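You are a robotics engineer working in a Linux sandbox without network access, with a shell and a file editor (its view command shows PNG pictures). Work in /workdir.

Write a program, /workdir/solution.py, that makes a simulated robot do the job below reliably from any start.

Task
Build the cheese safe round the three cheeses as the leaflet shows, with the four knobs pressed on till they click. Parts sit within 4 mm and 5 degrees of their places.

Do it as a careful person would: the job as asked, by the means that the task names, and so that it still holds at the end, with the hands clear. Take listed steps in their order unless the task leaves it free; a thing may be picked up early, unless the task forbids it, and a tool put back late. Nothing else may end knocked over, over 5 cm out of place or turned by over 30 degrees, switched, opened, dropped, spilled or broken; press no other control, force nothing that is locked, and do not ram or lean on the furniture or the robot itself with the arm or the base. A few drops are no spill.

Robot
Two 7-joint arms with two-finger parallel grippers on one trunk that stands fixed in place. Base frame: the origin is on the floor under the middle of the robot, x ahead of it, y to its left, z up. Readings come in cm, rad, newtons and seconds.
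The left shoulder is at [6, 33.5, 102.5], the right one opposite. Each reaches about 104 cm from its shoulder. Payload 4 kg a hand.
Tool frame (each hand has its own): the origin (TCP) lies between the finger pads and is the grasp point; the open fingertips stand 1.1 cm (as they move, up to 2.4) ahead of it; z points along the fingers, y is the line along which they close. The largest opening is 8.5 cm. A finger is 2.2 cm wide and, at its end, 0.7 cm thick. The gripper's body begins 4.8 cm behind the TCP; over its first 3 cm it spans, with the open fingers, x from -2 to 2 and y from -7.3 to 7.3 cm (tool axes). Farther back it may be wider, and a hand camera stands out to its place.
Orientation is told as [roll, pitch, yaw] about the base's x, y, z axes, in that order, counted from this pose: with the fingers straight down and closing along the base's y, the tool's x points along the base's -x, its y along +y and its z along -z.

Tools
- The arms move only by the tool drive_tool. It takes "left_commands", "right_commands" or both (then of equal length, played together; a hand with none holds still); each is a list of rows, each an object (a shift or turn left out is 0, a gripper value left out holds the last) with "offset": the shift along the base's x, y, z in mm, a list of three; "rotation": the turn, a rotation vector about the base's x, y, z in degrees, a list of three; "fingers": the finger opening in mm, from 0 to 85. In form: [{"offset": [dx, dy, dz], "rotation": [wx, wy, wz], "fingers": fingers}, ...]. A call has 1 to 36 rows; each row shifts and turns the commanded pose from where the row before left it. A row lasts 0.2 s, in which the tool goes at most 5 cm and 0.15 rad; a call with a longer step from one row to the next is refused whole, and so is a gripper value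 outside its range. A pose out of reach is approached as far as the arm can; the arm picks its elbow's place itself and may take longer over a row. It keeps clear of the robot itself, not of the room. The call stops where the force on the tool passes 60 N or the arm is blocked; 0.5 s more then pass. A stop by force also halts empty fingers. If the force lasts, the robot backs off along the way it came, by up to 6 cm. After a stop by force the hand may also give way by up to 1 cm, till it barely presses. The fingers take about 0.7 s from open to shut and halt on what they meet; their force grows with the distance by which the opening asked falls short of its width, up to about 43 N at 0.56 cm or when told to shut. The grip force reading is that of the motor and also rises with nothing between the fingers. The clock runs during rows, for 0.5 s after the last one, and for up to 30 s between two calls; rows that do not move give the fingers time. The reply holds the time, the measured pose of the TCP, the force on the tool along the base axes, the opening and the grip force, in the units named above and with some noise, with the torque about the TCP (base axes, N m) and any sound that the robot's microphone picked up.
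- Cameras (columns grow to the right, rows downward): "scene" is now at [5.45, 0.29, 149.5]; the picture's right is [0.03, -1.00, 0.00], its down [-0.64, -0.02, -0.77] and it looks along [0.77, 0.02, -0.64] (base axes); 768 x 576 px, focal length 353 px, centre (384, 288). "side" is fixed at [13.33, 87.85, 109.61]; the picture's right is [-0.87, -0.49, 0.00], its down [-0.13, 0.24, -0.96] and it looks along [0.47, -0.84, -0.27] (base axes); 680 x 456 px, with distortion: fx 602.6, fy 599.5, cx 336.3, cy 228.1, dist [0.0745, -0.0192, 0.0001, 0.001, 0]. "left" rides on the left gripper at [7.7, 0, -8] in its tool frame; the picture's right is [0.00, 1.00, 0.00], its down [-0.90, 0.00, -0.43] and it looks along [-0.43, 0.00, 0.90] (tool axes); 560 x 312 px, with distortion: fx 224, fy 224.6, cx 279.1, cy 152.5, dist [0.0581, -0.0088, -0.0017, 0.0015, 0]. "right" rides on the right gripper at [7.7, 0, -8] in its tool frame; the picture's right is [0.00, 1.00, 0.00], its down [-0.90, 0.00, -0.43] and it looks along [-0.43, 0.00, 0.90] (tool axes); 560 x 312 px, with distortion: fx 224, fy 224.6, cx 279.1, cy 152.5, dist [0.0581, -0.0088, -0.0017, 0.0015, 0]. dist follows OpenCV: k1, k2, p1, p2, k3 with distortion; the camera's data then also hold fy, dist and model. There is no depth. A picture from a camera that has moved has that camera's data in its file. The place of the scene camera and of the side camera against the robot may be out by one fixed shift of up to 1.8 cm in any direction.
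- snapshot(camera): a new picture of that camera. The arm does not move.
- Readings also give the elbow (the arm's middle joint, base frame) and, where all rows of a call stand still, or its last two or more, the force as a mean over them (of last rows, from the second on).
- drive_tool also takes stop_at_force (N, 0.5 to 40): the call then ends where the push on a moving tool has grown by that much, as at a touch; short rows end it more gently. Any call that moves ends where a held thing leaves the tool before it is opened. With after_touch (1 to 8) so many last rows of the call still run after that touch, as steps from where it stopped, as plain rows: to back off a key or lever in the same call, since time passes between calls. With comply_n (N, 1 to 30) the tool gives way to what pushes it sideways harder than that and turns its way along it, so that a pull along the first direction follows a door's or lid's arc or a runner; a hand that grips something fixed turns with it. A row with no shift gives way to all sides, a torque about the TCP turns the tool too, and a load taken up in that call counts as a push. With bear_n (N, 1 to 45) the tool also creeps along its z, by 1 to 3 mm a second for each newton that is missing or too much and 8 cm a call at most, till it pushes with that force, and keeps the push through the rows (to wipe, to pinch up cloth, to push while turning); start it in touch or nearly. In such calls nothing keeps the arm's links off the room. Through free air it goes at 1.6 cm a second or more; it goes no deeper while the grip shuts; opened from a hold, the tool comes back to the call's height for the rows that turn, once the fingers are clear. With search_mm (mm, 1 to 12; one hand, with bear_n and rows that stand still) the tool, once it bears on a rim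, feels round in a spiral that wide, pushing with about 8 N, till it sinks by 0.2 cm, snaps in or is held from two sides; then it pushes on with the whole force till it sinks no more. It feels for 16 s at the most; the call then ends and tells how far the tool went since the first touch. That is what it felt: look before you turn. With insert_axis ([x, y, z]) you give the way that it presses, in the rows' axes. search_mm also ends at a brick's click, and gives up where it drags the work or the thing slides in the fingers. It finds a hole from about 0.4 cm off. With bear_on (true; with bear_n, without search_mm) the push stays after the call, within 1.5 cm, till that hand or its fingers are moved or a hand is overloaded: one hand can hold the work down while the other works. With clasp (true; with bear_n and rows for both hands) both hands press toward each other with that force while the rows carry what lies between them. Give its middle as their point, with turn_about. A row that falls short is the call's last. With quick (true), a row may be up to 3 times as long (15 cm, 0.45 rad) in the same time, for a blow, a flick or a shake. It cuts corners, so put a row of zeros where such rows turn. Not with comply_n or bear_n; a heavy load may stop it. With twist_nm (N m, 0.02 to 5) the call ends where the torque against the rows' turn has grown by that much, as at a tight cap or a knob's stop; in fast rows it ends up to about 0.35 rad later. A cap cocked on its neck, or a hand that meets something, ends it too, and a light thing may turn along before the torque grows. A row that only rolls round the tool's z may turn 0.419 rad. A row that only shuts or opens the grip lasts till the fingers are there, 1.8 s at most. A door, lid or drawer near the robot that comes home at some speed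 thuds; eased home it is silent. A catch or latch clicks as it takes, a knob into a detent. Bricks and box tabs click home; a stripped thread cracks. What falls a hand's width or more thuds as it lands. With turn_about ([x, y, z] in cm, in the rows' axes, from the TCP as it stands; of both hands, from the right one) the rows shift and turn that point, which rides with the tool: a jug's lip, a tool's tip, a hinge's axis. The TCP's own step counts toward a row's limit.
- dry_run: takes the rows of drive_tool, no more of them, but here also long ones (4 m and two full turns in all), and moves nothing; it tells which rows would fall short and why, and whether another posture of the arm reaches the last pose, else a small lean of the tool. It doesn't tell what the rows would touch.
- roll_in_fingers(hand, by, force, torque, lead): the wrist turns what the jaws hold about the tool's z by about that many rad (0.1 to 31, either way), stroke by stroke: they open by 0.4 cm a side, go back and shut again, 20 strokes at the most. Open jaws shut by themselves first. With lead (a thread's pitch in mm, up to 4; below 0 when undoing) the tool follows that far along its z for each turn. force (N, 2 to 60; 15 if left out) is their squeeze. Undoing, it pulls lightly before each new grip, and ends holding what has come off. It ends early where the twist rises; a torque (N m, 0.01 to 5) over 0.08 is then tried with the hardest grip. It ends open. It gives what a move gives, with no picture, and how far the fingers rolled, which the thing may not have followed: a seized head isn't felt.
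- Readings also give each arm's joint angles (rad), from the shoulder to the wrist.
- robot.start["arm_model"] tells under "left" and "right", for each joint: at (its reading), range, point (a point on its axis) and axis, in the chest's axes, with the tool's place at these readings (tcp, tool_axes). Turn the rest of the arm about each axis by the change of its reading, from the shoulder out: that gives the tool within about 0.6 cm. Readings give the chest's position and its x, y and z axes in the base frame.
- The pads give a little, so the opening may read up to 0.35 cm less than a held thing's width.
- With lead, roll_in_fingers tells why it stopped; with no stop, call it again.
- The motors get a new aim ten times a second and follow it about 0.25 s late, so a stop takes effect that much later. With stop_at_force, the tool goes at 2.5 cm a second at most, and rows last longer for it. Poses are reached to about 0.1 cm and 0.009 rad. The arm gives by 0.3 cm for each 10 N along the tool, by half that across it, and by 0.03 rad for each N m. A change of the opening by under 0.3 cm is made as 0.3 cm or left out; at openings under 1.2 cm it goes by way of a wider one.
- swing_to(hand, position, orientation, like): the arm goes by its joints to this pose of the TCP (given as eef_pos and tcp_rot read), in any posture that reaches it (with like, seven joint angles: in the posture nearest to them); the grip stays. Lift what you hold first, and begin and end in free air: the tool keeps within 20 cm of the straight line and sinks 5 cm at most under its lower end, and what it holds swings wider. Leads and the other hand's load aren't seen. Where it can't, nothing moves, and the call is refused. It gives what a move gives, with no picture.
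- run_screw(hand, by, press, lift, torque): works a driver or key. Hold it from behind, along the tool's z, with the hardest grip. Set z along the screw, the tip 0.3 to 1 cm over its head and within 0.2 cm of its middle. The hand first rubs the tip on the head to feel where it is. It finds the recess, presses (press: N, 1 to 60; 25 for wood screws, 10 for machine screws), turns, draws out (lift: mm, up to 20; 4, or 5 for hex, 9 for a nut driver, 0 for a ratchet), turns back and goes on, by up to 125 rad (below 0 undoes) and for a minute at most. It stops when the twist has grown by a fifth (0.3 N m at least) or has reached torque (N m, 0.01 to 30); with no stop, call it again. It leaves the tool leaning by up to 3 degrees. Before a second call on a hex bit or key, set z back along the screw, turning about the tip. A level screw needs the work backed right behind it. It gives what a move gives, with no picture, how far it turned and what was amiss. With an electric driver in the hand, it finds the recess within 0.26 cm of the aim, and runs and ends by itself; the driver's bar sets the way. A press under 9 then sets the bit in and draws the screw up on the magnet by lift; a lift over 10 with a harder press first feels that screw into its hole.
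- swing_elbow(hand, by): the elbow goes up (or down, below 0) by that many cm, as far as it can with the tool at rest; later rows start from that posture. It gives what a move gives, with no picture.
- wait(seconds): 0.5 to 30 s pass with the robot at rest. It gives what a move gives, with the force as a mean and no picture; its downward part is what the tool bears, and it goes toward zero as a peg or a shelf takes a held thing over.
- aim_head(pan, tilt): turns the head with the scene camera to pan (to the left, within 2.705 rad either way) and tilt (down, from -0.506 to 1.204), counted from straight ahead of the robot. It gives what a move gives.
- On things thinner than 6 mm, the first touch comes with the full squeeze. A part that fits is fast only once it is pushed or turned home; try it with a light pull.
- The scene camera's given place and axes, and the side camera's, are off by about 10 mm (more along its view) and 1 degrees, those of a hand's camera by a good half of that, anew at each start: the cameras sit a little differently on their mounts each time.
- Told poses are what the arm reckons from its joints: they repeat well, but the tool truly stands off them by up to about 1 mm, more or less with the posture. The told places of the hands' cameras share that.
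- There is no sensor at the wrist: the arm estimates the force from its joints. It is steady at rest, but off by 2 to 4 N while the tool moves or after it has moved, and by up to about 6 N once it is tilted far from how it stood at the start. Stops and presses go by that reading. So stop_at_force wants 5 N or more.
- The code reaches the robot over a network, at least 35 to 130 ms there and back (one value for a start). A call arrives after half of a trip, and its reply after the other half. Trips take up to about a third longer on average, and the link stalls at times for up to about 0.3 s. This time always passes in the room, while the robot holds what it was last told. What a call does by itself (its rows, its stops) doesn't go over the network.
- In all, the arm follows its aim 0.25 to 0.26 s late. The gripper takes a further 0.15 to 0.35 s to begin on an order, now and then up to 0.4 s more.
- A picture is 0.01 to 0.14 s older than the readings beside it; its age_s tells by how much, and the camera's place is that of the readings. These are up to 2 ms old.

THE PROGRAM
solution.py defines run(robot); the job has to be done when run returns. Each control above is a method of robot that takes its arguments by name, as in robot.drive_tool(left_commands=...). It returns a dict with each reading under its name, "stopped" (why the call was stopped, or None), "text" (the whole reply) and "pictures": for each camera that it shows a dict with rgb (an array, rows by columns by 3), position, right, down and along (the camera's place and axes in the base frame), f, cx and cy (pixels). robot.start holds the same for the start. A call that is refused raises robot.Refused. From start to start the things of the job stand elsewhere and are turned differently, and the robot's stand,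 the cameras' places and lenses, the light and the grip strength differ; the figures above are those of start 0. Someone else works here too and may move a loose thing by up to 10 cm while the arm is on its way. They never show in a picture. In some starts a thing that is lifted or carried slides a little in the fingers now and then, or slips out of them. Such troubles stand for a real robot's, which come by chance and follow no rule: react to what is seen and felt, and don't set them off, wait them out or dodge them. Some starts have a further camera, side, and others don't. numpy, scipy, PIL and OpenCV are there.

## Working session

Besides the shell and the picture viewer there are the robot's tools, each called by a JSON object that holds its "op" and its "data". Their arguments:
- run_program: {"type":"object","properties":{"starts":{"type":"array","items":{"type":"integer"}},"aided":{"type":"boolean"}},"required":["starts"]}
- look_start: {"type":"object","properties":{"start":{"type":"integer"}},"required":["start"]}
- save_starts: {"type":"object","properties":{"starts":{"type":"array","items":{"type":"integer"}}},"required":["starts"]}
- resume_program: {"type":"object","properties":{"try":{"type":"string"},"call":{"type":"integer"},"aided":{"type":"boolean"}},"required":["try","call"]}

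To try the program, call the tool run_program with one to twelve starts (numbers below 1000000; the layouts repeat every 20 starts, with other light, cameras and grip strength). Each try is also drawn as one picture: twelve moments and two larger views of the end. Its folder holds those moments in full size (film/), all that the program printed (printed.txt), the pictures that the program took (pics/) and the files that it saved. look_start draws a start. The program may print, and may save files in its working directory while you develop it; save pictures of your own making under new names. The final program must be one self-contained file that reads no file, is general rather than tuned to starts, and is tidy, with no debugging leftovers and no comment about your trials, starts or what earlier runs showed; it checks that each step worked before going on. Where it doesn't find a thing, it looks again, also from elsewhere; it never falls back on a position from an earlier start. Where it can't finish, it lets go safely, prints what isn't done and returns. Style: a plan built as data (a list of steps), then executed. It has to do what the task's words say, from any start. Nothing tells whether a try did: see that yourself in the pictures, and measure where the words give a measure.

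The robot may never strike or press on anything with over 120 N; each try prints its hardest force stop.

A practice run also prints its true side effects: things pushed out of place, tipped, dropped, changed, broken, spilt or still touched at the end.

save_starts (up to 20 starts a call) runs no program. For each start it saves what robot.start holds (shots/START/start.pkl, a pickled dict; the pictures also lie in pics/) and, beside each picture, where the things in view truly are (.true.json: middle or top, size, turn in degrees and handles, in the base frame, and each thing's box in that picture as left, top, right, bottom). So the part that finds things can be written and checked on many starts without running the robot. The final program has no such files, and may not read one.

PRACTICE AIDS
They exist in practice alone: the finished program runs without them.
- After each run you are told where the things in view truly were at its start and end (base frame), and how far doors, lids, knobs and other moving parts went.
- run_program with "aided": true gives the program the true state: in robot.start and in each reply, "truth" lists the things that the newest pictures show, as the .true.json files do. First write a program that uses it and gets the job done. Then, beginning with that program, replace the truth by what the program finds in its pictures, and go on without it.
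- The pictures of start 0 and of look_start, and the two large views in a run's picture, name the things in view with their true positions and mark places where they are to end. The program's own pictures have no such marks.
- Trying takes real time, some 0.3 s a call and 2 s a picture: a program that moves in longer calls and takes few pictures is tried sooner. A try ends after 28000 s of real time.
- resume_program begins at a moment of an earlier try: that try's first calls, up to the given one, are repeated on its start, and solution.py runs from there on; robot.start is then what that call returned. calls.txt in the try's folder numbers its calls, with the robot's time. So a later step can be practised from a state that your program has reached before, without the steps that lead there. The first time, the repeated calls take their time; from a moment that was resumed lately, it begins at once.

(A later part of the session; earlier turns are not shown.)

```bash
cd /workdir/dev; sed -n 421,830p src/f_job.py
```

```text
    # ---- taking a part

    def carry_height(self, grip):
        """The least height of the tool at which a part clears all others."""
        tallest = max([TABLE + 15] + [pose[2, 3] + shape.height for shape, pose in self.bodies()])
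        return tallest + 0.8 + grip[2, 3]

    def reach(self, grasp, leaving):
        """The arm's slack on the way down to where a grasp leaves its part."""
        arm = self.arms[grasp.kind.hand]
        return min(arm.slack(leaving), arm.slack(at_level(leaving, max(leaving[2, 3], self.carry_height(grasp.grip)))))

    def workable(self, ideas):
        """Of some grasps, those that the arm reaches at both ends without meeting anything, the best first.

        Only to move a knob may the fingers come to rest on the rack.
        """
        options = []
        for grasp in ideas:
            part, kind, arm = grasp.part, grasp.kind, self.arms[grasp.kind.hand]
            taking, leaving = grasp.tool, self.floor @ grasp.seat @ grasp.grip
            slack = min(arm.slack(taking), arm.slack(shift(z=max(kind.stands, 3)) @ taking), self.reach(grasp, leaving))
            if slack >= 0:
                cost = (grasp.cost + 2 * max(0, 2 - slack) + abs(heading_of(leaving) - heading_of(taking)) / 400
                        + 10 * max(0, arm.sticks_out(taking), arm.sticks_out(leaving))
                        + 6 * sum(np.cos(np.radians(heading_of(taking) - np.array(part.barred))) ** 2))
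                options += [(cost, grasp, 0.4, []), (cost + 25, grasp, 0.15, [])]
                options += [(cost + 50, grasp, 0.15, [RACK])] * (grasp.purpose == "move")
        for cost, grasp, margin, ignored in sorted(options, key=lambda option: option[0]):
            part, kind = grasp.part, grasp.kind
            if (self.is_free(grasp.tool, kind.width + kind.play, margin, [part, *ignored])
                    and self.is_free(self.floor @ grasp.seat @ grasp.grip, kind.width + 0.8, margin, [part])):
                yield replace(grasp, cost=cost)

    def free_spot(self, knob):
        """A place on the tray, in the floor's frame, where there is room round a knob."""
        room = lambda place: min([6] + [apart(place, other.pose) for other in self.loose if other is not knob])
        spot = max((self.rack @ shift(-5.5, y) for y in (0, 5, -5, 7.5, -7.5)), key=room)
        return inverse(self.floor) @ shift(*spot[:3, 3]) @ turn(z=yaw_of(knob.pose))

    def seatings(self, part, name):
        kind = part.kind
        return [Grasp(name, part, kind.grip(heading, lean), SEATS[name][1] @ turn(z=way), "seat", pitch,
                      lean / 5 + abs(pitch))
                for heading, lean, pitch, way in itertools.product(kind.headings, kind.leans, kind.pitches, kind.ways)]

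    def tippings(self, knob, name):
        """The grasps that tip a fallen knob onto its next face."""
        kind, spot = knob.kind, self.free_spot(knob)
        tipped = shift(z=1.35) @ turn(y=-TIP_UP) @ shift(z=-kind.hold)
        return [Grasp(name, knob, kind.grip(heading, lean), spot @ turn(z=way) @ tipped, "tip up", cost=abs(lean) / 5)
                for heading, lean, way in itertools.product(kind.headings, kind.leans, kind.ways)]

    def cost_of_tipping(self, knob, name, place):
        """What it would take to tip a knob up if it lay in another place."""
        later, moved = copy.copy(self), Part(knob.kind, self.floor @ place)
        later.loose = [moved if part is knob else part for part in self.loose]
        return next((grasp.cost for grasp in later.workable(later.tippings(moved, name))), 99)

    def moves(self, knob, name):
        """The grasps that move a knob to where it is easier to get at. A lying one is best taken by its ends."""
        kind, lying, ideas = knob.kind, knob.kind is LYING_KNOB, []
        for way in kind.ways:
            place = self.free_spot(knob) @ turn(z=way)
            cost = 50 + (self.cost_of_tipping(knob, name, place) if lying else 0)
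            for heading in every(15):
                askew = 10 * abs(np.cos(np.radians(heading))) * (1 + abs(np.sin(np.radians(heading))))
                ideas.append(Grasp(name, knob, kind.grip(heading, 0), place, "move", cost=cost + askew * lying))
        return ideas

    def best_grasp(self, part, name):
        grasp = next(self.workable((self.tippings if part.kind.fallen else self.seatings)(part, name)), None)
        if part.kind.name == KNOB.name and (part.barred or not grasp or grasp.cost > 50):
            return next(self.workable(self.moves(part, name)), grasp)
        return grasp

    def choose(self, name):
        options = [self.best_grasp(part, name) for part in self.loose if part.kind.name == SEATS[name][0].name]
        if not any(options):
            raise Trouble(f"there is no way to take the {name} to its place")
        return min(filter(None, options), key=lambda grasp: grasp.cost + apart(grasp.part.pose, self.floor) / 100)

    def approach(self, name):
        """Goes over a part and looks, till it is where the grasp expects it."""
        sought = SEATS[name][0]
        arm = self.use(sought.hand)
        for _ in range(6):
            if self.missing(sought):
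                self.take_stock(sought.hand, [self.vacant[sought.name]] if sought.name in self.vacant else [])
            for part in [part for part in self.loose if part.unsure and part.kind.name == sought.name]:
                self.survey(part)
            if self.missing(sought):
                continue
            grasp = self.choose(name)
            part, kind, expected = grasp.part, grasp.kind, grasp.tool
            arm.fingers(kind.width + kind.play)
            arm.travel(arm.within_reach(shift(z=kind.reach_over + 4.5) @ expected), CLEAR + 2)
            view = arm.view().among(self.bodies([part]))
            found = self.see_part(view, part)
            if not found:
                self.loose.remove(part)
                self.vacant.setdefault(sought.name, part.pose)
                continue
            part.pose, rack = found[0].pose, self.rack
            if sought is KNOB:
                self.see_rack(view)
            moved = max(apart(expected, grasp.tool), 2 * apart(rack, self.rack))
            if moved < 1 and abs(wrap(heading_of(expected) - heading_of(grasp.tool))) < 10:
                return grasp, view
        raise Trouble(f"the {sought.name} is not where it was seen")

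    def straddle(self, grasp, earlier):
        """Lowers the open fingers round the part, and centres them on what a last look shows.

        A knob that is only to be moved is taken by its top if the fingers come to rest on something beside it.
        """
        part, kind, arm, tool = grasp.part, grasp.kind, self.arms[grasp.kind.hand], grasp.tool
        over = shift(z=kind.reach_over + 0.6) @ tool
        arm.go(over)
        arm.settle(over, (0, 0, 2), 0.08)
        spread = kind.doubt * (0.6, 0.6, 2.5, 1, 1, 0.6)
        short = arm.sink(tool, 0.4, 12)
        if short > 0.3:
            part.barred += (heading_of(tool),)
            if grasp.purpose != "move" or short > kind.reach_over - 0.4:
                raise Trouble(f"the fingers met something on their way to the {kind.name}")
            clear = shift(z=short + 0.2)
            grasp.grip, tool, spread[2] = clear @ grasp.grip, clear @ tool, 0
            arm.go(tool)
        view = arm.view().among(self.bodies([part]))
        seen = best_fit([earlier, view], kind.shape, [part.pose], spread, kind.handle(part.pose))
        if min(seen.support, fit([view], kind.shape, seen.pose, spread / 3).support + 0.1) < kind.evidence:
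            raise Trouble(f"the {kind.name} is not between the fingers")
        part.pose = seen.pose
        if np.linalg.norm((grasp.tool - tool)[:3, 3]) > 0.8:
            raise Trouble(f"the {kind.name} is not midway between the fingers")
        arm.settle(grasp.tool, (0, 0, 2), 0.06)

    def pick(self, name):
        grasp, view = self.approach(name)
        kind, arm = grasp.kind, self.arms[grasp.kind.hand]
        self.straddle(grasp, view)
        give = 0.9 if grasp.purpose == "move" else 0.35
        if not (arm.take_softly(kind.width, kind.soft) if kind.soft else arm.take(kind.width, give)):
            arm.fingers(kind.width + kind.play)
            raise Trouble(f"the fingers missed the {kind.name}")
        self.loose.remove(grasp.part)
        self.held = grasp
        self.vacant.setdefault(kind.name, grasp.part.pose)
        off = apply(inverse(arm.pose), grasp.tool[:3, 3]) * (1, 0, 1)
        grasp.in_hand = grasp.as_taken = shift(*off) @ inverse(grasp.grip)
        arm.go(shift(z=max(kind.stands, 1)) @ arm.pose, 0.8)

    def fetch(self, name):
        """Ends with a part in the hand that can go on the seat as it is held."""
        kind = SEATS[name][0]
        for _ in range(12):
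            grasp = self.held
            if grasp is None:
                self.draw_floor_near()
                if kind is ROOF:
                    self.measure_for(self.choose(name))
                self.pick(name)
            elif grasp.purpose != "seat":
                self.put_down(grasp, self.floor @ grasp.seat, unsure=True)
            elif self.reach(grasp, self.floor @ grasp.seat @ inverse(grasp.in_hand)) < -1:
                self.put_down(grasp, grasp.part.pose)
            else:
                return grasp
        raise Trouble(f"no {kind.name} could be taken up the right way")

    def measure_for(self, grasp):
        """Looks at the safe from where the hand will be, before it holds a part that hides the safe."""
        arm = self.use(grasp.kind.hand)
        arm.fingers(WIDE)
        for _ in range(3):
            before = self.floor
            arm.travel(arm.within_reach(shift(z=5) @ before @ grasp.seat @ grasp.grip), CLEAR + 3)
            if self.see_safe(arm.view(), 12) and apart(before, self.floor) < 1:
                return
        raise Trouble("the safe is not where it was seen")

    # ---- seating it

    def watch(self, grasp):
        """Measures a held pane near its seat with the other hand's camera."""
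        arm, other, seat = self.arms["right"], self.arms["left"], self.floor @ grasp.seat
        middle = apply(seat, (0, 0, grasp.kind.entry + 3))
        stands = [other.looking_at(middle, heading, -35, 40) for heading in range(60, 145, 5)]

        def merit(stand):
            facing = abs(np.cos(np.radians(heading_of(stand) - yaw_of(seat))))
            return other.slack(stand) > 0.5, min(facing, 0.85), -abs(heading_of(stand) - 110)

        stand = max(stands, key=merit)
        if apart(other.pose, stand) > 2:
            other.travel(stand, CLEAR + 5)
        view = other.view().among([(finger_shape(arm.reading("width")), arm.pose)])
        view.camera = self.true_camera(view.among([(grasp.kind.shape, arm.pose @ grasp.in_hand)]))
        grasp.in_hand = grasp.seen_from_side(view.among(self.bodies()), arm.pose)

    def look_past(self, grasp):
        """A view past the held part, which is measured in it unless it is a pane.

        A slide is believed only if it shows against a second background too. Then the hand has moved for that.
        """
        arm = self.arms[grasp.kind.hand]
        views = [arm.view()]
        in_hand = grasp.in_hand if grasp.kind.face else grasp.seen_in(views)
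        if grasp.has_moved_to(in_hand):
            height = max(arm.pose[2, 3], self.carry_height(inverse(in_hand)))
            aside = shift(*-3 * unit(arm.pose[:3, 0] * (1, 1, 0))) @ at_level(arm.pose, height)
            arm.travel(arm.within_reach(aside), height)
            views.append(arm.view())
            in_hand = grasp.seen_in(views)
        grasp.in_hand = in_hand
        return views[-1].among([(grasp.kind.shape, arm.pose @ in_hand)])

    def carry(self, grasp, goal):
        """Up with room to spare, as the part may slide down in the fingers, across and down."""
        self.arms[grasp.kind.hand].travel(goal, self.carry_height(inverse(grasp.in_hand)) + 2.2)

    def line_up(self, grasp):
        """Carries the part to the safe, and measures both in one picture."""
        kind, arm = grasp.kind, self.arms[grasp.kind.hand]
        toward, sideways, up = kind.glance
        sure = apart(arm.pose @ grasp.in_hand, self.floor @ grasp.seat) < 1
        for radius in (0, 0, 3, 14, 14, 14):
            entry = shift(z=kind.entry) @ self.floor @ grasp.seat @ inverse(grasp.in_hand)
            if self.reach(grasp, entry) < -1:
                raise Trouble(f"the seat of the {grasp.name} is out of reach")
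            ways = apply(turn(z=heading_of(entry)), [(toward, sideways, up), (toward, -sideways, up)])
            stand = min((shift(*way) @ entry for way in ways), key=lambda pose: apart(pose, shift(*arm.shoulder)))
            height = self.carry_height(inverse(grasp.in_hand))
            low = stand[2, 3] < height - 2
            stand = arm.within_reach(stand if sure and low else at_level(stand, max(height, stand[2, 3])))
            self.carry(grasp, stand)
            before = self.floor
            steady = self.see_safe(self.look_past(grasp), radius) and apart(before, self.floor) < 0.8
            if kind.face:
                self.watch(grasp)
            if kind is ROOF and apart(before, self.floor) < 0.5:
                self.floor = before
            if steady and (sure or not low) and arm.pose[2, 3] < stand[2, 3] + 2:
                return
            sure = steady
        raise Trouble("the safe is not where it was seen")

    def in_grooves(self, grasp):
        """Whether the held pane is seen upright and midway between its posts."""
        arm = self.arms[grasp.kind.hand]
        if not self.see_safe(self.look_past(grasp)):
            return False
        if (arm.pose @ grasp.in_hand)[2, 3] > TABLE + grasp.kind.entry / 2:
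            self.watch(grasp)
        off = inverse(self.floor @ grasp.seat) @ arm.pose @ grasp.in_hand
        return np.linalg.norm(off[:2, 3]) < 0.5 and np.linalg.norm(rotation_vector(off)) < 3

    def lower(self, grasp, seated):
        """Lowers the held part till it is seated, and tells whether it got there."""
        kind, arm = grasp.kind, self.arms[grasp.kind.hand]
        room, first, pace, retreat = (0.9, 2.0, 0.3, 2.0) if kind.face else (0.5, 0.7, 0.15, 0.5)
        over = shift(z=kind.entry + room) @ seated
        arm.go(at_level(over, max(arm.pose[2, 3], over[2, 3])))
        arm.go(over, 1.5)
        arm.settle(over, grasp.in_hand[:3, 3])
        stages = [(kind.entry - first, 0.1, 0.4)] * (kind.entry > 0) + [(-0.1, pace, 0.4 + kind.entry / 5)]
        for height, pace, allowed in stages:
            if arm.sink(shift(z=height) @ seated, pace) > allowed or kind.face and not self.in_grooves(grasp):
                arm.go(at_level(arm.pose, over[2, 3] + retreat), 1)
                return False
        return True

    def put_in(self, grasp):
        """Tries the seat, and a little to each side. What needs no holder is taken anew after that."""
        misses = [(0, 0), (0, 0), *circle(0.12, count=4)] if grasp.kind is not ROOF else [(0, 0)]
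        for miss in misses:
            self.line_up(grasp)
            if self.lower(grasp, shift(*miss) @ self.floor @ grasp.seat @ inverse(grasp.in_hand)):
                return
        if not grasp.kind.stands and grasp.part.ground == TRAY:
            self.put_down(grasp, grasp.part.pose, unsure=grasp.kind is KNOB)
        raise Trouble(f"the {grasp.kind.name} would not go in")

    def put_down(self, grasp, place, unsure=False):
        """Leaves the held part loose on its tray, in its holder if it has one."""
        arm, tool = self.arms[grasp.kind.hand], place @ inverse(grasp.in_hand)
        over = shift(z=grasp.kind.stands + 1.5) @ tool
        self.carry(grasp, over)
        for miss in [(0, 0), *circle(0.12, count=4)]:
            arm.settle(shift(*miss) @ over, grasp.in_hand[:3, 3])
            if arm.sink(shift(*miss, -0.05) @ tool, 0.15) < 1:
                break
            arm.go(over, 1)
        else:
            arm.sink(tool, 0.15)
        self.let_go(grasp)
        foot = place if grasp.purpose == "seat" else shift(*apply(place, (0, 0, grasp.kind.hold))[:2], TRAY)
        self.loose.append(Part(grasp.kind, foot, grasp.part.ground, unsure=unsure))

    def let_go(self, grasp):
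        kind, arm = grasp.kind, self.arms[grasp.kind.hand]
        self.held = None
        arm.fingers(kind.width + 0.8)
        arm.go(shift(z=kind.reach_over + 1) @ arm.pose, 1.5)

    def inspect(self, name):
        """Makes sure that a built part sits on its seat. If it doesn't, it counts as loose again."""
        part = self.built[name]
        kind, arm = part.kind, self.use(part.kind.hand)
        top = apply(self.floor @ part.pose, (0, 0, kind.shape.height))
        arm.go(arm.within_reach(at_level(arm.pose, max(arm.pose[2, 3] + 3, CLEAR + 2))))
        arm.fingers(WIDE)
        views = []
        for view in itertools.chain([arm.view()], self.views_of(arm, top, 22)):
            self.see_safe(view, 1) or self.see_safe(view, 14)
            place = self.floor @ part.pose
            views.append(view.among(self.bodies([part]) + [(FLOOR.shape, self.floor)]))
            found = self.see_part(views[-1], Part(kind, place, place[2, 3]))
            if found and kind.sits(place, found[0].pose):
                return
        del self.built[name]
        starts = [seen.pose for seen in found] + [shift(z=z) @ place for z in np.arange(0, kind.entry + 0.5, 0.5)]
        seen = best_fit(views, kind.shape, starts, kind.doubt * (1, 1, 3, 1, 1, 1))
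        if seen.support > SEEN:
            self.loose.append(Part(kind, seen.pose, seen.pose[2, 3]))
        self.knob_fell |= kind is KNOB
        raise Trouble(f"the {name} is not on its seat")

    def build_in(self, name):
        """Puts a part on its seat unless it is there already, and checks it."""
        if name not in self.built:
            grasp = self.fetch(name)
            self.clicks_before = self.link.clicks
            self.put_in(grasp)
            self.built[name] = Part(grasp.kind, grasp.seat)
            self.let_go(grasp)
        self.inspect(name)

    def build_in_gouda(self, name):
        """The same, and makes sure that the wax faces the way that the leaflet shows."""
        self.build_in(name)
        place = self.floor @ self.built[name].pose
        seen = self.see_wax(self.built[name], place)
        if not seen:
            raise Trouble("the gouda's ends were not seen")
        if abs(yaw_of(inverse(place) @ seen.pose)) > 90:
            del self.built[name]
            self.loose.append(seen)
            raise Trouble("the gouda's wax faces the wrong way")

    def fasten(self, name):
        self.build_in(name)
        if self.link.clicks == self.clicks_before:
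            self.press_home(self.built[name])
            self.inspect(name)

    def press_home(self, knob):
        """Presses a knob with the shut fingertips till it clicks.

        Tips that lean bear on it with their lower edge, which has to be near its middle.
        """
        arm = self.arms[KNOB.hand]
        top = apply(self.floor @ knob.pose, (0, 0, KNOB.shape.height))
        for edge in (0.8, 0.4, 1.2):
            touches = [hand_pose(top, yaw_of(self.floor), lean) @ shift(edge - 0.8 * (lean == 0), 0, -pad_reach(0))
                       for lean in LEANS]
            touch = next((pose for pose in touches if arm.slack(shift(z=3) @ pose) > 0.5), touches[-1])
            arm.travel(shift(z=3) @ touch, touch[2, 3] + 3)
            arm.fingers(0)
            if arm.press(touch):
                return
        raise Trouble("the knob did not click")

    # ---- after trouble

    def note_slip(self, grasp, arm):
        """A part that slipped out is first sought on its seat, if it was over that, or else where it came from."""
        self.held = None
        if apart(arm.pose @ grasp.in_hand, self.floor @ grasp.seat) < 1 and grasp.purpose == "seat":
            self.built[grasp.name] = Part(grasp.kind, grasp.seat)
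        elif grasp.kind.name == KNOB.name:
            self.knob_fell = True
        else:
            self.loose.append(grasp.part)

    def recover(self):
        """Brings the empty hands up, ready for another go."""
        for arm in self.arms.values():
            if not arm.grip:
                if self.held and self.held.kind.hand == arm.side:
                    self.note_slip(self.held, arm)
                arm.fingers(min(WIDE, arm.reading("width") + 0.4))
                arm.rise(CLEAR + 3)
                arm.fingers(WIDE)

    def give_up(self):
        """Puts a held part back where it was taken from, and takes the hands clear."""
        self.recover()
        if self.held:
            self.put_down(self.held, self.held.part.pose)
        self.use(None)
```

```bash
cd /workdir/dev; cat src/g_plan.py; cat hooks.py; cat build.py
```

```text
# ---------------------------------------------------------------- the plan

ATTEMPTS = 6


@dataclass(frozen=True)
class Step:
    what: str
    action: callable
    arguments: tuple = ()


def seat(kind, x, y, z, yaw=0.0):
    return kind, shift(x, y, z) @ turn(z=yaw)


def each(verb, action, *names):
    return [Step(f"{verb} the {name}", action, (name,)) for name in names]


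POST_FOOT = FLOOR_HEIGHT - TENON
ROOF_FOOT = POST_FOOT + POST_TOP
KNOB_FOOT = ROOF_FOOT + ROOF_THICKNESS + 0.1

# Where the leaflet shows each part, in the floor's frame.
SEATS = {"back left post": seat(POST, 7.2, 7.2, POST_FOOT, 0),
         "back right post": seat(POST, 7.2, -7.2, POST_FOOT, -90),
         "front left post": seat(POST, -7.2, 7.2, POST_FOOT, 90),
         "front right post": seat(POST, -7.2, -7.2, POST_FOOT, 180),
         "camembert": seat(CAMEMBERT, 2.4, 2.8, FLOOR_HEIGHT),
         "blue cheese wedge": seat(WEDGE, 2.4, -3.4, FLOOR_HEIGHT),
         "gouda block": seat(GOUDA, -3.4, 0, FLOOR_HEIGHT, -90),
         "left panel": seat(PANEL, 0, 7.2, FLOOR_HEIGHT, 90),
         "back panel": seat(PANEL, 7.2, 0, FLOOR_HEIGHT),
         "right panel": seat(PANEL, 0, -7.2, FLOOR_HEIGHT, 90),
         "roof": seat(ROOF, 0, 0, ROOF_FOOT),
         "door": seat(DOOR, -7.2, 0, FLOOR_HEIGHT),
         "back left knob": seat(KNOB, 7.8, 7.8, KNOB_FOOT),
         "back right knob": seat(KNOB, 7.8, -7.8, KNOB_FOOT),
         "front left knob": seat(KNOB, -7.8, 7.8, KNOB_FOOT),
         "front right knob": seat(KNOB, -7.8, -7.8, KNOB_FOOT)}

PLAN = [
    Step("move the arms aside", Job.get_ready),
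    Step("find the floor", Job.find_floor),
    Step("bring the floor within reach", Job.draw_floor_near),
    Step("calibrate the left camera", Job.calibrate_camera, ("left",)),
    Step("calibrate the right camera", Job.calibrate_camera, ("right",)),
    Step("find the posts, panels, door and knobs", Job.take_stock, ("right",)),
    Step("note where the rack is", Job.note_rack),
    *each("stand", Job.build_in, "back left post", "back right post", "front left post", "front right post"),
    Step("find the cheeses and the roof", Job.take_stock, ("left",)),
    *each("set down", Job.build_in, "camembert", "blue cheese wedge"),
    *each("set down", Job.build_in_gouda, "gouda block"),
    *each("check", Job.build_in, "camembert", "blue cheese wedge"),
    *each("slide in", Job.build_in, "left panel", "back panel", "right panel"),
    *each("put on", Job.build_in, "roof"),
    *each("slide in", Job.build_in, "door"),
    *each("press on", Job.fasten, "back left knob", "back right knob", "front left knob", "front right knob"),
    Step("take the hands clear", Job.use, (None,)),
]


def carry_out(job, step):
    """Tries a step till it works. Returns the last trouble if it never does."""
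    last = None
    for _ in range(ATTEMPTS):
        try:
            if last:
                job.recover()
            step.action(job, *step.arguments)
            return None
        except Trouble as trouble:
            last = trouble
    return last


def run(robot):
    job = Job(robot)
    for number, step in enumerate(PLAN):
        trouble = carry_out(job, step)
        if trouble:
            carry_out(job, Step("let go safely", Job.give_up))
            print(f"Stopped: {trouble}. Not done: " + "; ".join(s.what for s in PLAN[number:]))
            return
    print("The cheese safe is built.")


# ======== development hooks (not part of the final program)
import pickle, time, traceback, functools, inspect as _insp
_LOG=open('log.txt','w'); _SN=[]; _ST={'n':0,'step':'','truth':None,'job':None,'t0':time.time()}
np.set_printoptions(precision=2,suppress=True,linewidth=200)
def log(*a): print(*a,file=_LOG,flush=True)
def tilt_of(pose): return np.degrees(np.arccos(np.clip(abs(pose[2, 2]), 0, 1)))
def ps(T): return '(%.2f %.2f %.2f y%.1f t%.1f)'%(*T[:3,3],yaw_of(T),tilt_of(T))
def six(T): return '[%.2f %.2f %.2f | %.1f %.1f %.1f]'%(*T[:3,3],*rotation_vector(T))
_call=Link.call
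def _c(self,tool,**a):
    r=_call(self,tool,**a); _ST['n']+=1
    if 'truth' in r: _ST['truth']=r['truth']
    for h,sg in(('left',1),('right',-1)):
        if sg*r[h+'_elbow'][1]>max(59,_ST.get('el'+h,0)+1): log('    ELBOW #%d'%_ST['n'],tool,r[h+'_elbow'],r[h+'_eef_pos'],np.degrees(r[h+'_tcp_rot']).round(),np.round(r[h+'_joint angles'],1))
        _ST['el'+h]=max(_ST.get('el'+h,0),sg*r[h+'_elbow'][1])
    extra={k:v for k,v in r.items() if k not in self.robot.start and 'allow a turn' not in k and 'mean force' not in k and k!='truth'}
    h=a.get('hand') or ('left' if 'left_commands' in a else 'right')
    rows=a.get(h+'_commands',[])
    if r['stopped'] or extra or tool in('swing_elbow','swing_to') or (tool=='drive_tool' and 'press' in _ST['step'] and r[h+'_force'][2]>6) or 'stop_at_force' in a or 'bear_n' in a or 0:
        log('    #%d'%_ST['n'],'t%.0f'%r['clock'],h[0],{k:v for k,v in a.items() if 'commands' not in k} or rows[0].get('fingers',''),r[h+'_eef_pos'],'F',r[h+'_force'],'w',r[h+'_width'],r[h+'_grip_force'],str(r['stopped'] or '')[:150],str(extra or '')[:260])
    return r
Link.call=_c
def _p(self,camera):
    self.call('wait',seconds=0.5); r=self.robot.snapshot(camera=camera); _ST['n']+=1
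    p=r['pictures'][camera]; q=dict(p); job=_ST['job']
    q.update(cam=camera,name=_ST['step'],truth=r.get('truth'),last={k:v for k,v in self.readings.items() if k not in('pictures','truth','text')},
             mount=job.arms[camera].mount if camera in job.arms else None,floor=job.floor,rack=job.rack,call=_ST['n'],
             loose=[(x.kind.name,x.pose) for x in job.loose],built=[(x.kind.name,x.pose) for x in job.built.values()])
    _SN.append(q); _ST['pic']=len(_SN)-1
    if r.get('truth'): _ST['truth']=r['truth']
    return p
Link.picture=_p
_fit=fit
def fit(*a,**k):
    s=_fit(*a,**k); _ST.setdefault('fits',[]).append(s); return s
def _wrap(cls,name,after):
    f=getattr(cls,name)
    @functools.wraps(f)
    def g(self,*a,**k):
        _ST['fits']=[]; r=f(self,*a,**k); after(self,r,*a,**k); return r
    setattr(cls,name,g)
def _sup(): return ' '.join('%.2f'%s.support for s in sorted(_ST['fits'],key=lambda s:-s.support)[:5])
def _tr(name): return [(t['centre'],t['yaw'],t['tilt']) for t in (_ST['truth'] or []) if name in t['name']]
def _caller(): return [f.function for f in _insp.stack(0) if f.function in('recognise','approach','inspect','straddle','lower','survey')][:1]
_wrap(Job,'recognise',lambda s,r,view,kind,*a,**k: log('  p%d'%_ST['pic'],'recognise',kind.name,['%.0f,%.0f:%.2f'%(*x.pose[:2,3],x.support) for x in r]))
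_wrap(Job,'take_stock',lambda s,r,side,*a: log('  stock',[x.kind.name+ps(x.kind.handle(x.pose))[:-6] for x in s.loose if x.kind.hand==side]))
def _part(s,r,view,part):
    c=_caller()
    if c==['approach']: log('  p%d'%_ST['pic'],'near',part.kind.name,*([six(inverse(part.kind.handle(part.pose))@part.kind.handle(r[0].pose)),'%.2f'%r[0].support,ps(r[0].pose)] if r else ['NONE',_sup()]))
    if c==['inspect']: log('  p%d'%_ST['pic'],'inspect',*([six(inverse(part.kind.handle(part.pose))@part.kind.handle(r[0].pose)),'%.2f'%r[0].support] if r else ['NONE',_sup()]))
_wrap(Job,'see_part',_part)
_bf=best_fit
def best_fit(views,shape,poses,*a):
    r=_bf(views,shape,poses,*a)
    if len(views)>1: log('  p%d'%_ST['pic'],'twoview' if _caller()!=['survey'] else 'hypo',six(inverse(a[1])@r.pose@inverse(poses[0])@a[1] if a[1:] else inverse(poses[0])@r.pose),'%.2f'%r.support,ps(r.pose),*(['last %.2f'%_fit(views[-1:],shape,r.pose,a[0]/3).support] if a[1:] else []))
    return r
_wrap(Job,'see_safe',lambda s,r,*a,**k: log('  p%d'%_ST['pic'],'safe',bool(r),ps(s.floor),_sup(),_tr('floor')))
def _held(s,r,views):
    _SN[-1]['held']=(s.kind.name,s.in_hand,r); _SN[-1]['grasp']=(s.as_taken,_caller())
    pads=shift(z=pad_reach(s.kind.width)-s.kind.bite)
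    log('  p%d'%_ST['pic'],'held',six(inverse(pads)@r@inverse(s.in_hand)@pads),'%.2f'%_ST['fits'][0].support,'%.2f'%max(x.support for x in _ST['fits']),*(['2VIEWS'] if len(views)>1 else []),*(['entered'] if _caller()==['lower'] else []))
_wrap(Grasp,'seen_in',_held)
def _side(s,r,view,tool):
    _SN[-1]['side']=(s.kind.name,s.in_hand,r,tool,s.as_taken); b=best(_ST['fits']); pads=tool@s.pads
    log('  p%d'%_ST['pic'],'side',six(inverse(pads)@b.pose@inverse(tool@s.in_hand)@pads),_sup(),'->',six(inverse(s.pads)@r@inverse(s.as_taken)@s.pads))
_wrap(Grasp,'seen_from_side',_side)
_wrap(Job,'in_grooves',lambda s,r,g: log('  p%d'%_ST['pic'],'grooves',r,six(inverse(s.floor@g.seat)@s.arms['right'].pose@g.in_hand)))
_wrap(Job,'see_attitude',lambda s,r,k: log('  p%d'%_ST['pic'],'SURVEY',[({UPTURNED_KNOB:'upturned',LYING_KNOB:'lying',KNOB:'upright'}.get(p.kind),ps(p.pose)) for p in [r] if p],_tr('knob')))
_tw=toward_wax
def toward_wax(view,pose):
    r=_tw(view,pose); eye=apply(inverse(pose),view.eye); sd=np.sign(eye[0]); end=np.array([(2.3*sd,y,z) for y in(-.6,.6) for z in(1.1,1.5)]); si=eye-end.mean(0)
    t=sample(view.tones,view.project(apply(pose,end))[None])[0].mean(0)
    log('  p%d'%_ST['pic'],'WAX px %.1f tone %.2f'%(2.6*view.focal[0]*sd*si[0]/(si@si),t[0]-t[1]),None if r is None else ps(r),_tr('gouda')); return r
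_wrap(Job,'put_down',lambda s,r,g,place,**k: log('  PUTDOWN',ps(place)))
_wrap(Job,'see_rack',lambda s,r,v: log('  p%d'%_ST['pic'],'rack',ps(s.rack),_sup()))
_wrap(Job,'pull_floor',lambda s,r,way: log('  pulled',way,ps(s.floor)))
_wrap(Job,'choose',lambda s,r,*a: log('  choose',ps(r.part.pose),'pick h%.0f lean %.0f pitch %.0f -> h%.0f cost %.1f '%(heading_of(r.tool),tilt_of(r.grip),r.pitch,heading_of(s.floor@r.seat@r.grip),r.cost)+r.purpose))
def _slip(s,r,g,arm):
    log('  SLIP',g.name,'tool',ps(arm.pose),'picked',ps(g.part.pose)); s.link.picture(arm.side); log('  TRUTH',_tr(g.part.kind.name))
_wrap(Job,'note_slip',_slip)
_wrap(Job,'hints',lambda s,r,*a: log('  p%d'%_ST['pic'],'hints',['%s %.0f,%.0f:%.2f'%(k.name,*x.pose[:2,3],x.support) for k,x in r[:14]]))
_sq=Arm.squeeze
def _q(self,o):
    f=_sq(self,o); log('    squeeze #%d %.3f -> w %.2f F %.1f'%(_ST['n'],o,self.reading('width'),f),self.reading('eef_pos')); return f
Arm.squeeze=_q
_set=Arm.settle
def _s(self,goal,point,*a):
    n=_ST['n']; _set(self,goal,point,*a); _ST['n']-n>4 and log('    settle',_ST['n']-n,(apply(self.pose,point)-apply(goal,point)),'J',np.round(self.reading('joint angles'),1))
Arm.settle=_s
_cal=calibrate
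def calibrate(*a):
    r=_cal(*a); log('  calibrate',six(r[0]),ps(r[1]),'%.3f'%r[2]); return r
_init=Job.__init__
_STATES=[]
def _i(self,robot):
    st=_ST.get('resume')
    if st: robot.start['arm_model']=st['model']
    _init(self,robot); _ST['job']=self
    if st:
        K={k.name:k for k in PARTS}; _ST['n']=st['n']; self.floor=st['floor']
        self.loose=[Part(K[n],T) for n,T in st['loose']]; self.built={n:Part(SEATS[n][0],T) for n,T in st['built'].items()}
        self.loose=[p for p in self.loose if p.kind.name not in _ST.get('forget',())]
        for h in self.arms: self.arms[h].mount=st['mount'][h]
        self.vacant=dict(st.get('vacant') or _ST.get('vacant',{})); self.knob_fell=st.get('fell',False); self.rack=st.get('rack',_ST.get('rack'))
        for p in self.loose: p.unsure=p.kind is GOUDA or p.kind is KNOB and (self.knob_fell or _ST.get('unsure',False))
        PLAN[:]=PLAN[[s.what for s in PLAN].index(st['what']):]
Job.__init__=_i
def _step(st):
    def act(job,*a):
        _STATES.append(dict(what=st.what,n=_ST['n'],vacant=dict(job.vacant),rack=job.rack,fell=job.knob_fell,floor=job.floor,loose=[(x.kind.name,x.pose) for x in job.loose],built={n:x.pose for n,x in job.built.items()},mount={h:a.mount for h,a in job.arms.items()},model=job.link.robot.start['arm_model']))
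        _ST['step']=st.what; log('== %s  (call %d, %.0f s real)'%(st.what,_ST['n'],time.time()-_ST['t0']))
        try: return getattr(Job,st.action.__name__)(job,*a)
        except Trouble as e: log('  TROUBLE',repr(e)); raise
    return Step(st.what,act,st.arguments)
PLAN=[_step(s) for s in PLAN]
_run=run
def run(robot):
    try: _run(robot)
    except Exception as e: log(traceback.format_exc()); print('EXC',repr(e),_ST['step'])
    finally: pickle.dump(_SN,open('snaps.pkl','wb')); pickle.dump(_STATES,open('states.pkl','wb')); log('elbows',_ST.get('elleft'),_ST.get('elright'),'calls',_ST['n'],'real %.0f'%(time.time()-_ST['t0']))
"""build.py [final] [resume RUN STEP] [extra.py ...]"""
import glob,sys,pickle,base64
args=sys.argv[1:]
s='\n\n'.join(open(f).read().strip('\n')+'\n' for f in sorted(glob.glob('/workdir/dev/src/*.py')))
if 'final' not in args:
    s+=open('/workdir/dev/hooks.py').read()
    if 'resume' in args:
        k=args.index('resume'); run,step=args[k+1:k+3]; del args[k:k+3]
        folder=sorted(glob.glob(f'/workdir/runs/{run}*'))[0]
        st=[x for x in pickle.load(open(folder+'/states.pkl','rb')) if step.split('#')[0] in x['what']][int((step+'#0').split('#')[1])]
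        print(folder.split('/')[-1],'call',st['n'],st['what'])
        s+='\n_ST["resume"]=pickle.loads(__import__("base64").b64decode(%r))\n'%base64.b64encode(pickle.dumps(st))
    for f in args: s+='\n'+open(f).read()
open('/workdir/solution.py','w').write(s); compile(s,'solution.py','exec'); print(len(s.splitlines()),'lines')
```

```bash
cd /workdir/dev; cat lg.sh; awk '/== slide in the right panel/,/== put on the roof/' ../runs/050_start157/log.txt | grep -v squeeze | cut -c1-170 | head -80
```

```text
#!/bin/bash
# lg.sh RUN [from-step] [to-step]
f=$(ls -d /workdir/runs/$1*|head -1)/log.txt
awk -v a="$2" -v b="$3" 'BEGIN{p=(a=="")} /^==/{ if(a!=""&&index($0,a))p=1; else if(b!=""&&index($0,b))p=0 } p' $f | sed -e 's/ \[(\[.*$//' -e "s/{'stop_at_force': \([0-9.]*\)}/S\1/" | cut -c1-${W:-210}
== slide in the right panel  (call 520, 726 s real)
  choose (52.95 -41.41 74.30 y-6.9 t2.1) pick h-97 lean 0 pitch -3 -> h-22 cost 3.2 seat
  p82 near panel [-0.08 0.10 -0.12 | 0.0 0.0 0.7] 0.83 (53.28 -40.76 74.19 y-6.2 t3.8)
    #529 t760 r {'stop_at_force': 12} [52.66, -40.95, 85.04] F [0.8, -1.1, -3.4] w 1.73 0.1  
  p83 twoview [-0.00 0.02 0.02 | -0.4 -0.2 0.1] 0.84 (53.30 -40.81 74.21 y-6.1 t3.8) last 0.78
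  p84 safe True (48.94 -9.42 74.00 y-22.1 t0.0) 0.82 0.82 0.82 0.82 0.82 []
  p85 side [0.06 -0.01 -0.27 | 0.0 0.9 -0.0] 0.87 0.87 0.86 0.86 0.86 -> [0.00 0.00 -0.00 | 0.0 0.0 0.0]
    #551 t792 r {'stop_at_force': 8.0} [46.32, -16.17, 95.34] F [0.7, 0.4, 1.4] w 0.47 33.4  
  p86 safe True (48.91 -9.48 74.00 y-22.1 t0.0) 0.73 0.73 0.72 0.71 0.71 []
  p87 side [0.20 0.16 -0.15 | 0.0 0.2 -0.0] 0.81 0.81 0.81 0.81 0.79 -> [0.00 0.00 -0.00 | 0.0 0.0 0.0]
  p87 grooves True [-0.00 -0.10 7.94 | 0.0 0.2 -0.0]
    #556 t803 r {'stop_at_force': 8.0} [46.23, -16.09, 87.21] F [-1.6, 1.1, -0.7] w 0.47 32.6  
  p88 safe False (48.91 -9.48 74.00 y-22.1 t0.0) 0.47 0.38 0.36 0.33 0.32 []
  p88 grooves False [0.05 0.03 -0.22 | 0.1 0.0 0.1]
  p89 safe True (48.95 -9.47 74.00 y-22.1 t0.0) 0.83 0.83 0.83 0.83 0.83 []
  p90 side [0.12 0.01 -0.27 | -0.0 0.4 -0.0] 0.86 0.86 0.86 0.86 0.86 -> [0.00 0.00 -0.00 | 0.0 0.0 0.0]
    #572 t825 r {'stop_at_force': 8.0} [46.23, -16.24, 95.45] F [-0.3, -0.7, -0.6] w 0.47 32.8  
  p91 safe True (48.94 -9.44 74.00 y-21.9 t0.0) 0.71 0.71 0.71 0.71 0.71 []
  p92 side [0.09 -0.00 -0.25 | -0.0 0.6 -0.0] 0.75 0.75 0.75 0.75 0.75 -> [0.00 0.00 -0.00 | 0.0 0.0 0.0]
  p92 grooves True [-0.15 -0.03 8.05 | -0.1 0.2 -0.3]
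    #577 t835 r {'stop_at_force': 8.0} [46.21, -16.12, 87.34] F [-0.9, 1.6, -1.2] w 0.47 33.4  
  p93 safe False (48.94 -9.44 74.00 y-21.9 t0.0) 0.42 0.39 0.39 0.38 0.38 []
  p93 grooves False [-0.05 0.07 -0.06 | 0.2 0.2 -0.2]
  p94 safe True (48.94 -9.48 74.00 y-22.1 t0.0) 0.82 0.82 0.82 0.82 0.82 []
  p95 side [0.09 0.03 -0.27 | 0.0 0.5 -0.0] 0.85 0.85 0.85 0.85 0.85 -> [0.00 0.00 -0.00 | 0.0 0.0 0.0]
    #593 t857 r {'stop_at_force': 8.0} [46.33, -16.14, 95.44] F [0.0, 0.6, -0.1] w 0.47 33.2  
  p96 safe True (48.94 -9.47 74.00 y-22.1 t0.0) 0.71 0.71 0.71 0.70 0.70 []
  p97 side [0.11 0.08 -0.26 | -0.0 0.2 -0.0] 0.77 0.77 0.77 0.77 0.77 -> [0.00 0.00 -0.00 | 0.0 0.0 0.0]
  p97 grooves True [0.10 -0.06 8.03 | 0.1 -0.3 0.1]
    #598 t867 r {'stop_at_force': 8.0} [46.27, -16.11, 87.31] F [-1.7, 1.8, 0.6] w 0.47 33.0  
  p98 safe False (48.94 -9.47 74.00 y-22.1 t0.0) 0.39 0.36 0.35 0.34 0.33 []
  p98 grooves False [0.01 0.03 -0.12 | 0.3 0.1 0.1]
  p99 safe True (48.95 -9.45 74.00 y-22.0 t0.0) 0.82 0.82 0.82 0.82 0.82 []
  p100 side [0.07 0.02 -0.26 | 0.0 0.5 -0.0] 0.87 0.87 0.87 0.87 0.87 -> [0.00 0.00 -0.00 | 0.0 0.0 0.0]
    #612 t888 r {'stop_at_force': 8.0} [46.26, -16.08, 95.34] F [0.3, 0.7, -0.5] w 0.47 33.2  
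  p101 safe True (48.93 -9.46 74.00 y-21.9 t0.0) 0.77 0.77 0.77 0.76 0.76 []
  p102 side [0.11 0.01 -0.28 | -0.0 0.2 0.0] 0.78 0.77 0.77 0.77 0.77 -> [0.00 0.00 -0.00 | 0.0 0.0 0.0]
  p102 grooves True [0.01 -0.02 7.93 | -0.2 0.3 -0.5]
    #617 t899 r {'stop_at_force': 8.0} [46.21, -16.07, 87.25] F [1.0, 1.8, -2.1] w 0.47 33.2  
  p103 safe True (48.94 -9.47 74.00 y-22.0 t0.0) 0.69 0.68 0.61 0.58 0.57 []
  p103 grooves True [0.11 0.06 -0.14 | 0.0 -0.2 0.1]
  p104 safe True (48.92 -9.46 74.00 y-22.0 t0.0) 0.82 0.82 0.82 0.82 0.82 []
  p104 inspect [0.06 0.31 0.08 | 0.0 0.0 -0.1] 0.85
== put on the roof  (call 627, 890 s real)
```

```bash
cd /workdir/dev; cat ov.py; cat t13.py | head -40
```

```text
"""ov.py scale cols RUN:idx[:kind][:truth] ... overlays of the program's belief (taken from the NEXT picture's record) or of the truth"""
import sys; sys.path.insert(0,'/workdir/dev')
from lib import *
ims=[]; C={}
for a in sys.argv[3:]:
    f=a.split(':'); S=C.setdefault(f[0],load(f[0])); k=int(f[1]); p=S[k]; q=S[min(k+1,len(S)-1)]
    v=View(p,p['mount'])
    items=[(n,T) for n,T in q['loose']]+[(n,q['floor']@T) for n,T in q['built']]+([('floor',q['floor'])] if q['floor'] is not None else [])
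    if 'truth' in f: items=truthposes(p['truth'])
    if 'held' in p and 'truth' not in f: items.append((p['held'][0],toolpose(p)@p['held'][2]))
    if 'side' in p and 'truth' not in f: items.append((p['side'][0]+'face',p['side'][3]@p['side'][2]))
    if len(f)>2 and f[2]: items=[x for x in items if x[0] in f[2].split(',')]
    ims.append(overlay(v,[(SHAPES[n],T) for n,T in items],sc=float(sys.argv[1]),label=a[4:]))
mont(ims,int(sys.argv[2]),'/workdir/view/a.png')
import sys,time; sys.path.insert(0,'/workdir/dev')
from lib import *
class J(Job):
    def __init__(s,p):
        s.floor=p['floor']; s.loose=[Part(KINDS[n],T) for n,T in p['loose']]; s.built={k:Part(KINDS[n],T) for k,(n,T) in enumerate(p['built'])}
def mk(p):
    T=toolpose(p); return J(p),View(p,None if p['mount'] is None or np.allclose(p['mount'],np.eye(4)) else p['mount'],[(finger_shape(p['last'][p['cam']+'_width']),T)]),T
def ps(T): return '(%.2f %.2f %.2f y%.1f t%.1f)'%(*T[:3,3],yaw_of(T),tilt_of(T))
if __name__=='__main__':
  S=load('024_start3'); ims=[]
  for k in (36,37,38):
    p=S[k]; j,v,T=mk(p); bl=[(SHAPES[p['held'][0]],T@p['held'][2])] if 'held' in p else []
    print(k,ps(j.floor),TT(p['truth'],'floor')[0]['centre'],TT(p['truth'],'floor')[0]['yaw'])
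    for r in (0,1):
        j.floor=p['floor']; t=time.time(); j.see_safe(v,r,bl); print(r,ps(j.floor),time.time()-t)
        if k>36: ims.append(overlay(v,[(FLOOR.shape,j.floor)]+[(q.kind.shape,j.floor@q.pose) for q in j.frame()],sc=1.7,label='%d r%d'%(k,r)))
  mont(ims,2,'/workdir/view/a.png')
```

```bash
cd /workdir/dev; python3 ov.py 1.4 2 050_start157:88:floor,post 050_start157:88:none 050_start157:98:floor,post 050_start157:103:floor,post; grep -h -B1 "grooves" ../runs/04[6-9]*/log.txt ../runs/050*/log.txt | grep safe | awk '{print $9}' | sort -n | head -30 | tr '\n' ' '
```

```text
0.39 0.42 0.47 0.54 0.59 0.66 0.67 0.68 0.69 0.69 0.69 0.69 0.69 0.70 0.70 0.70 0.71 0.72 0.73 0.73 0.73 0.73 0.73 0.73 0.73 0.73 0.74 0.74 0.74 0.74 
```

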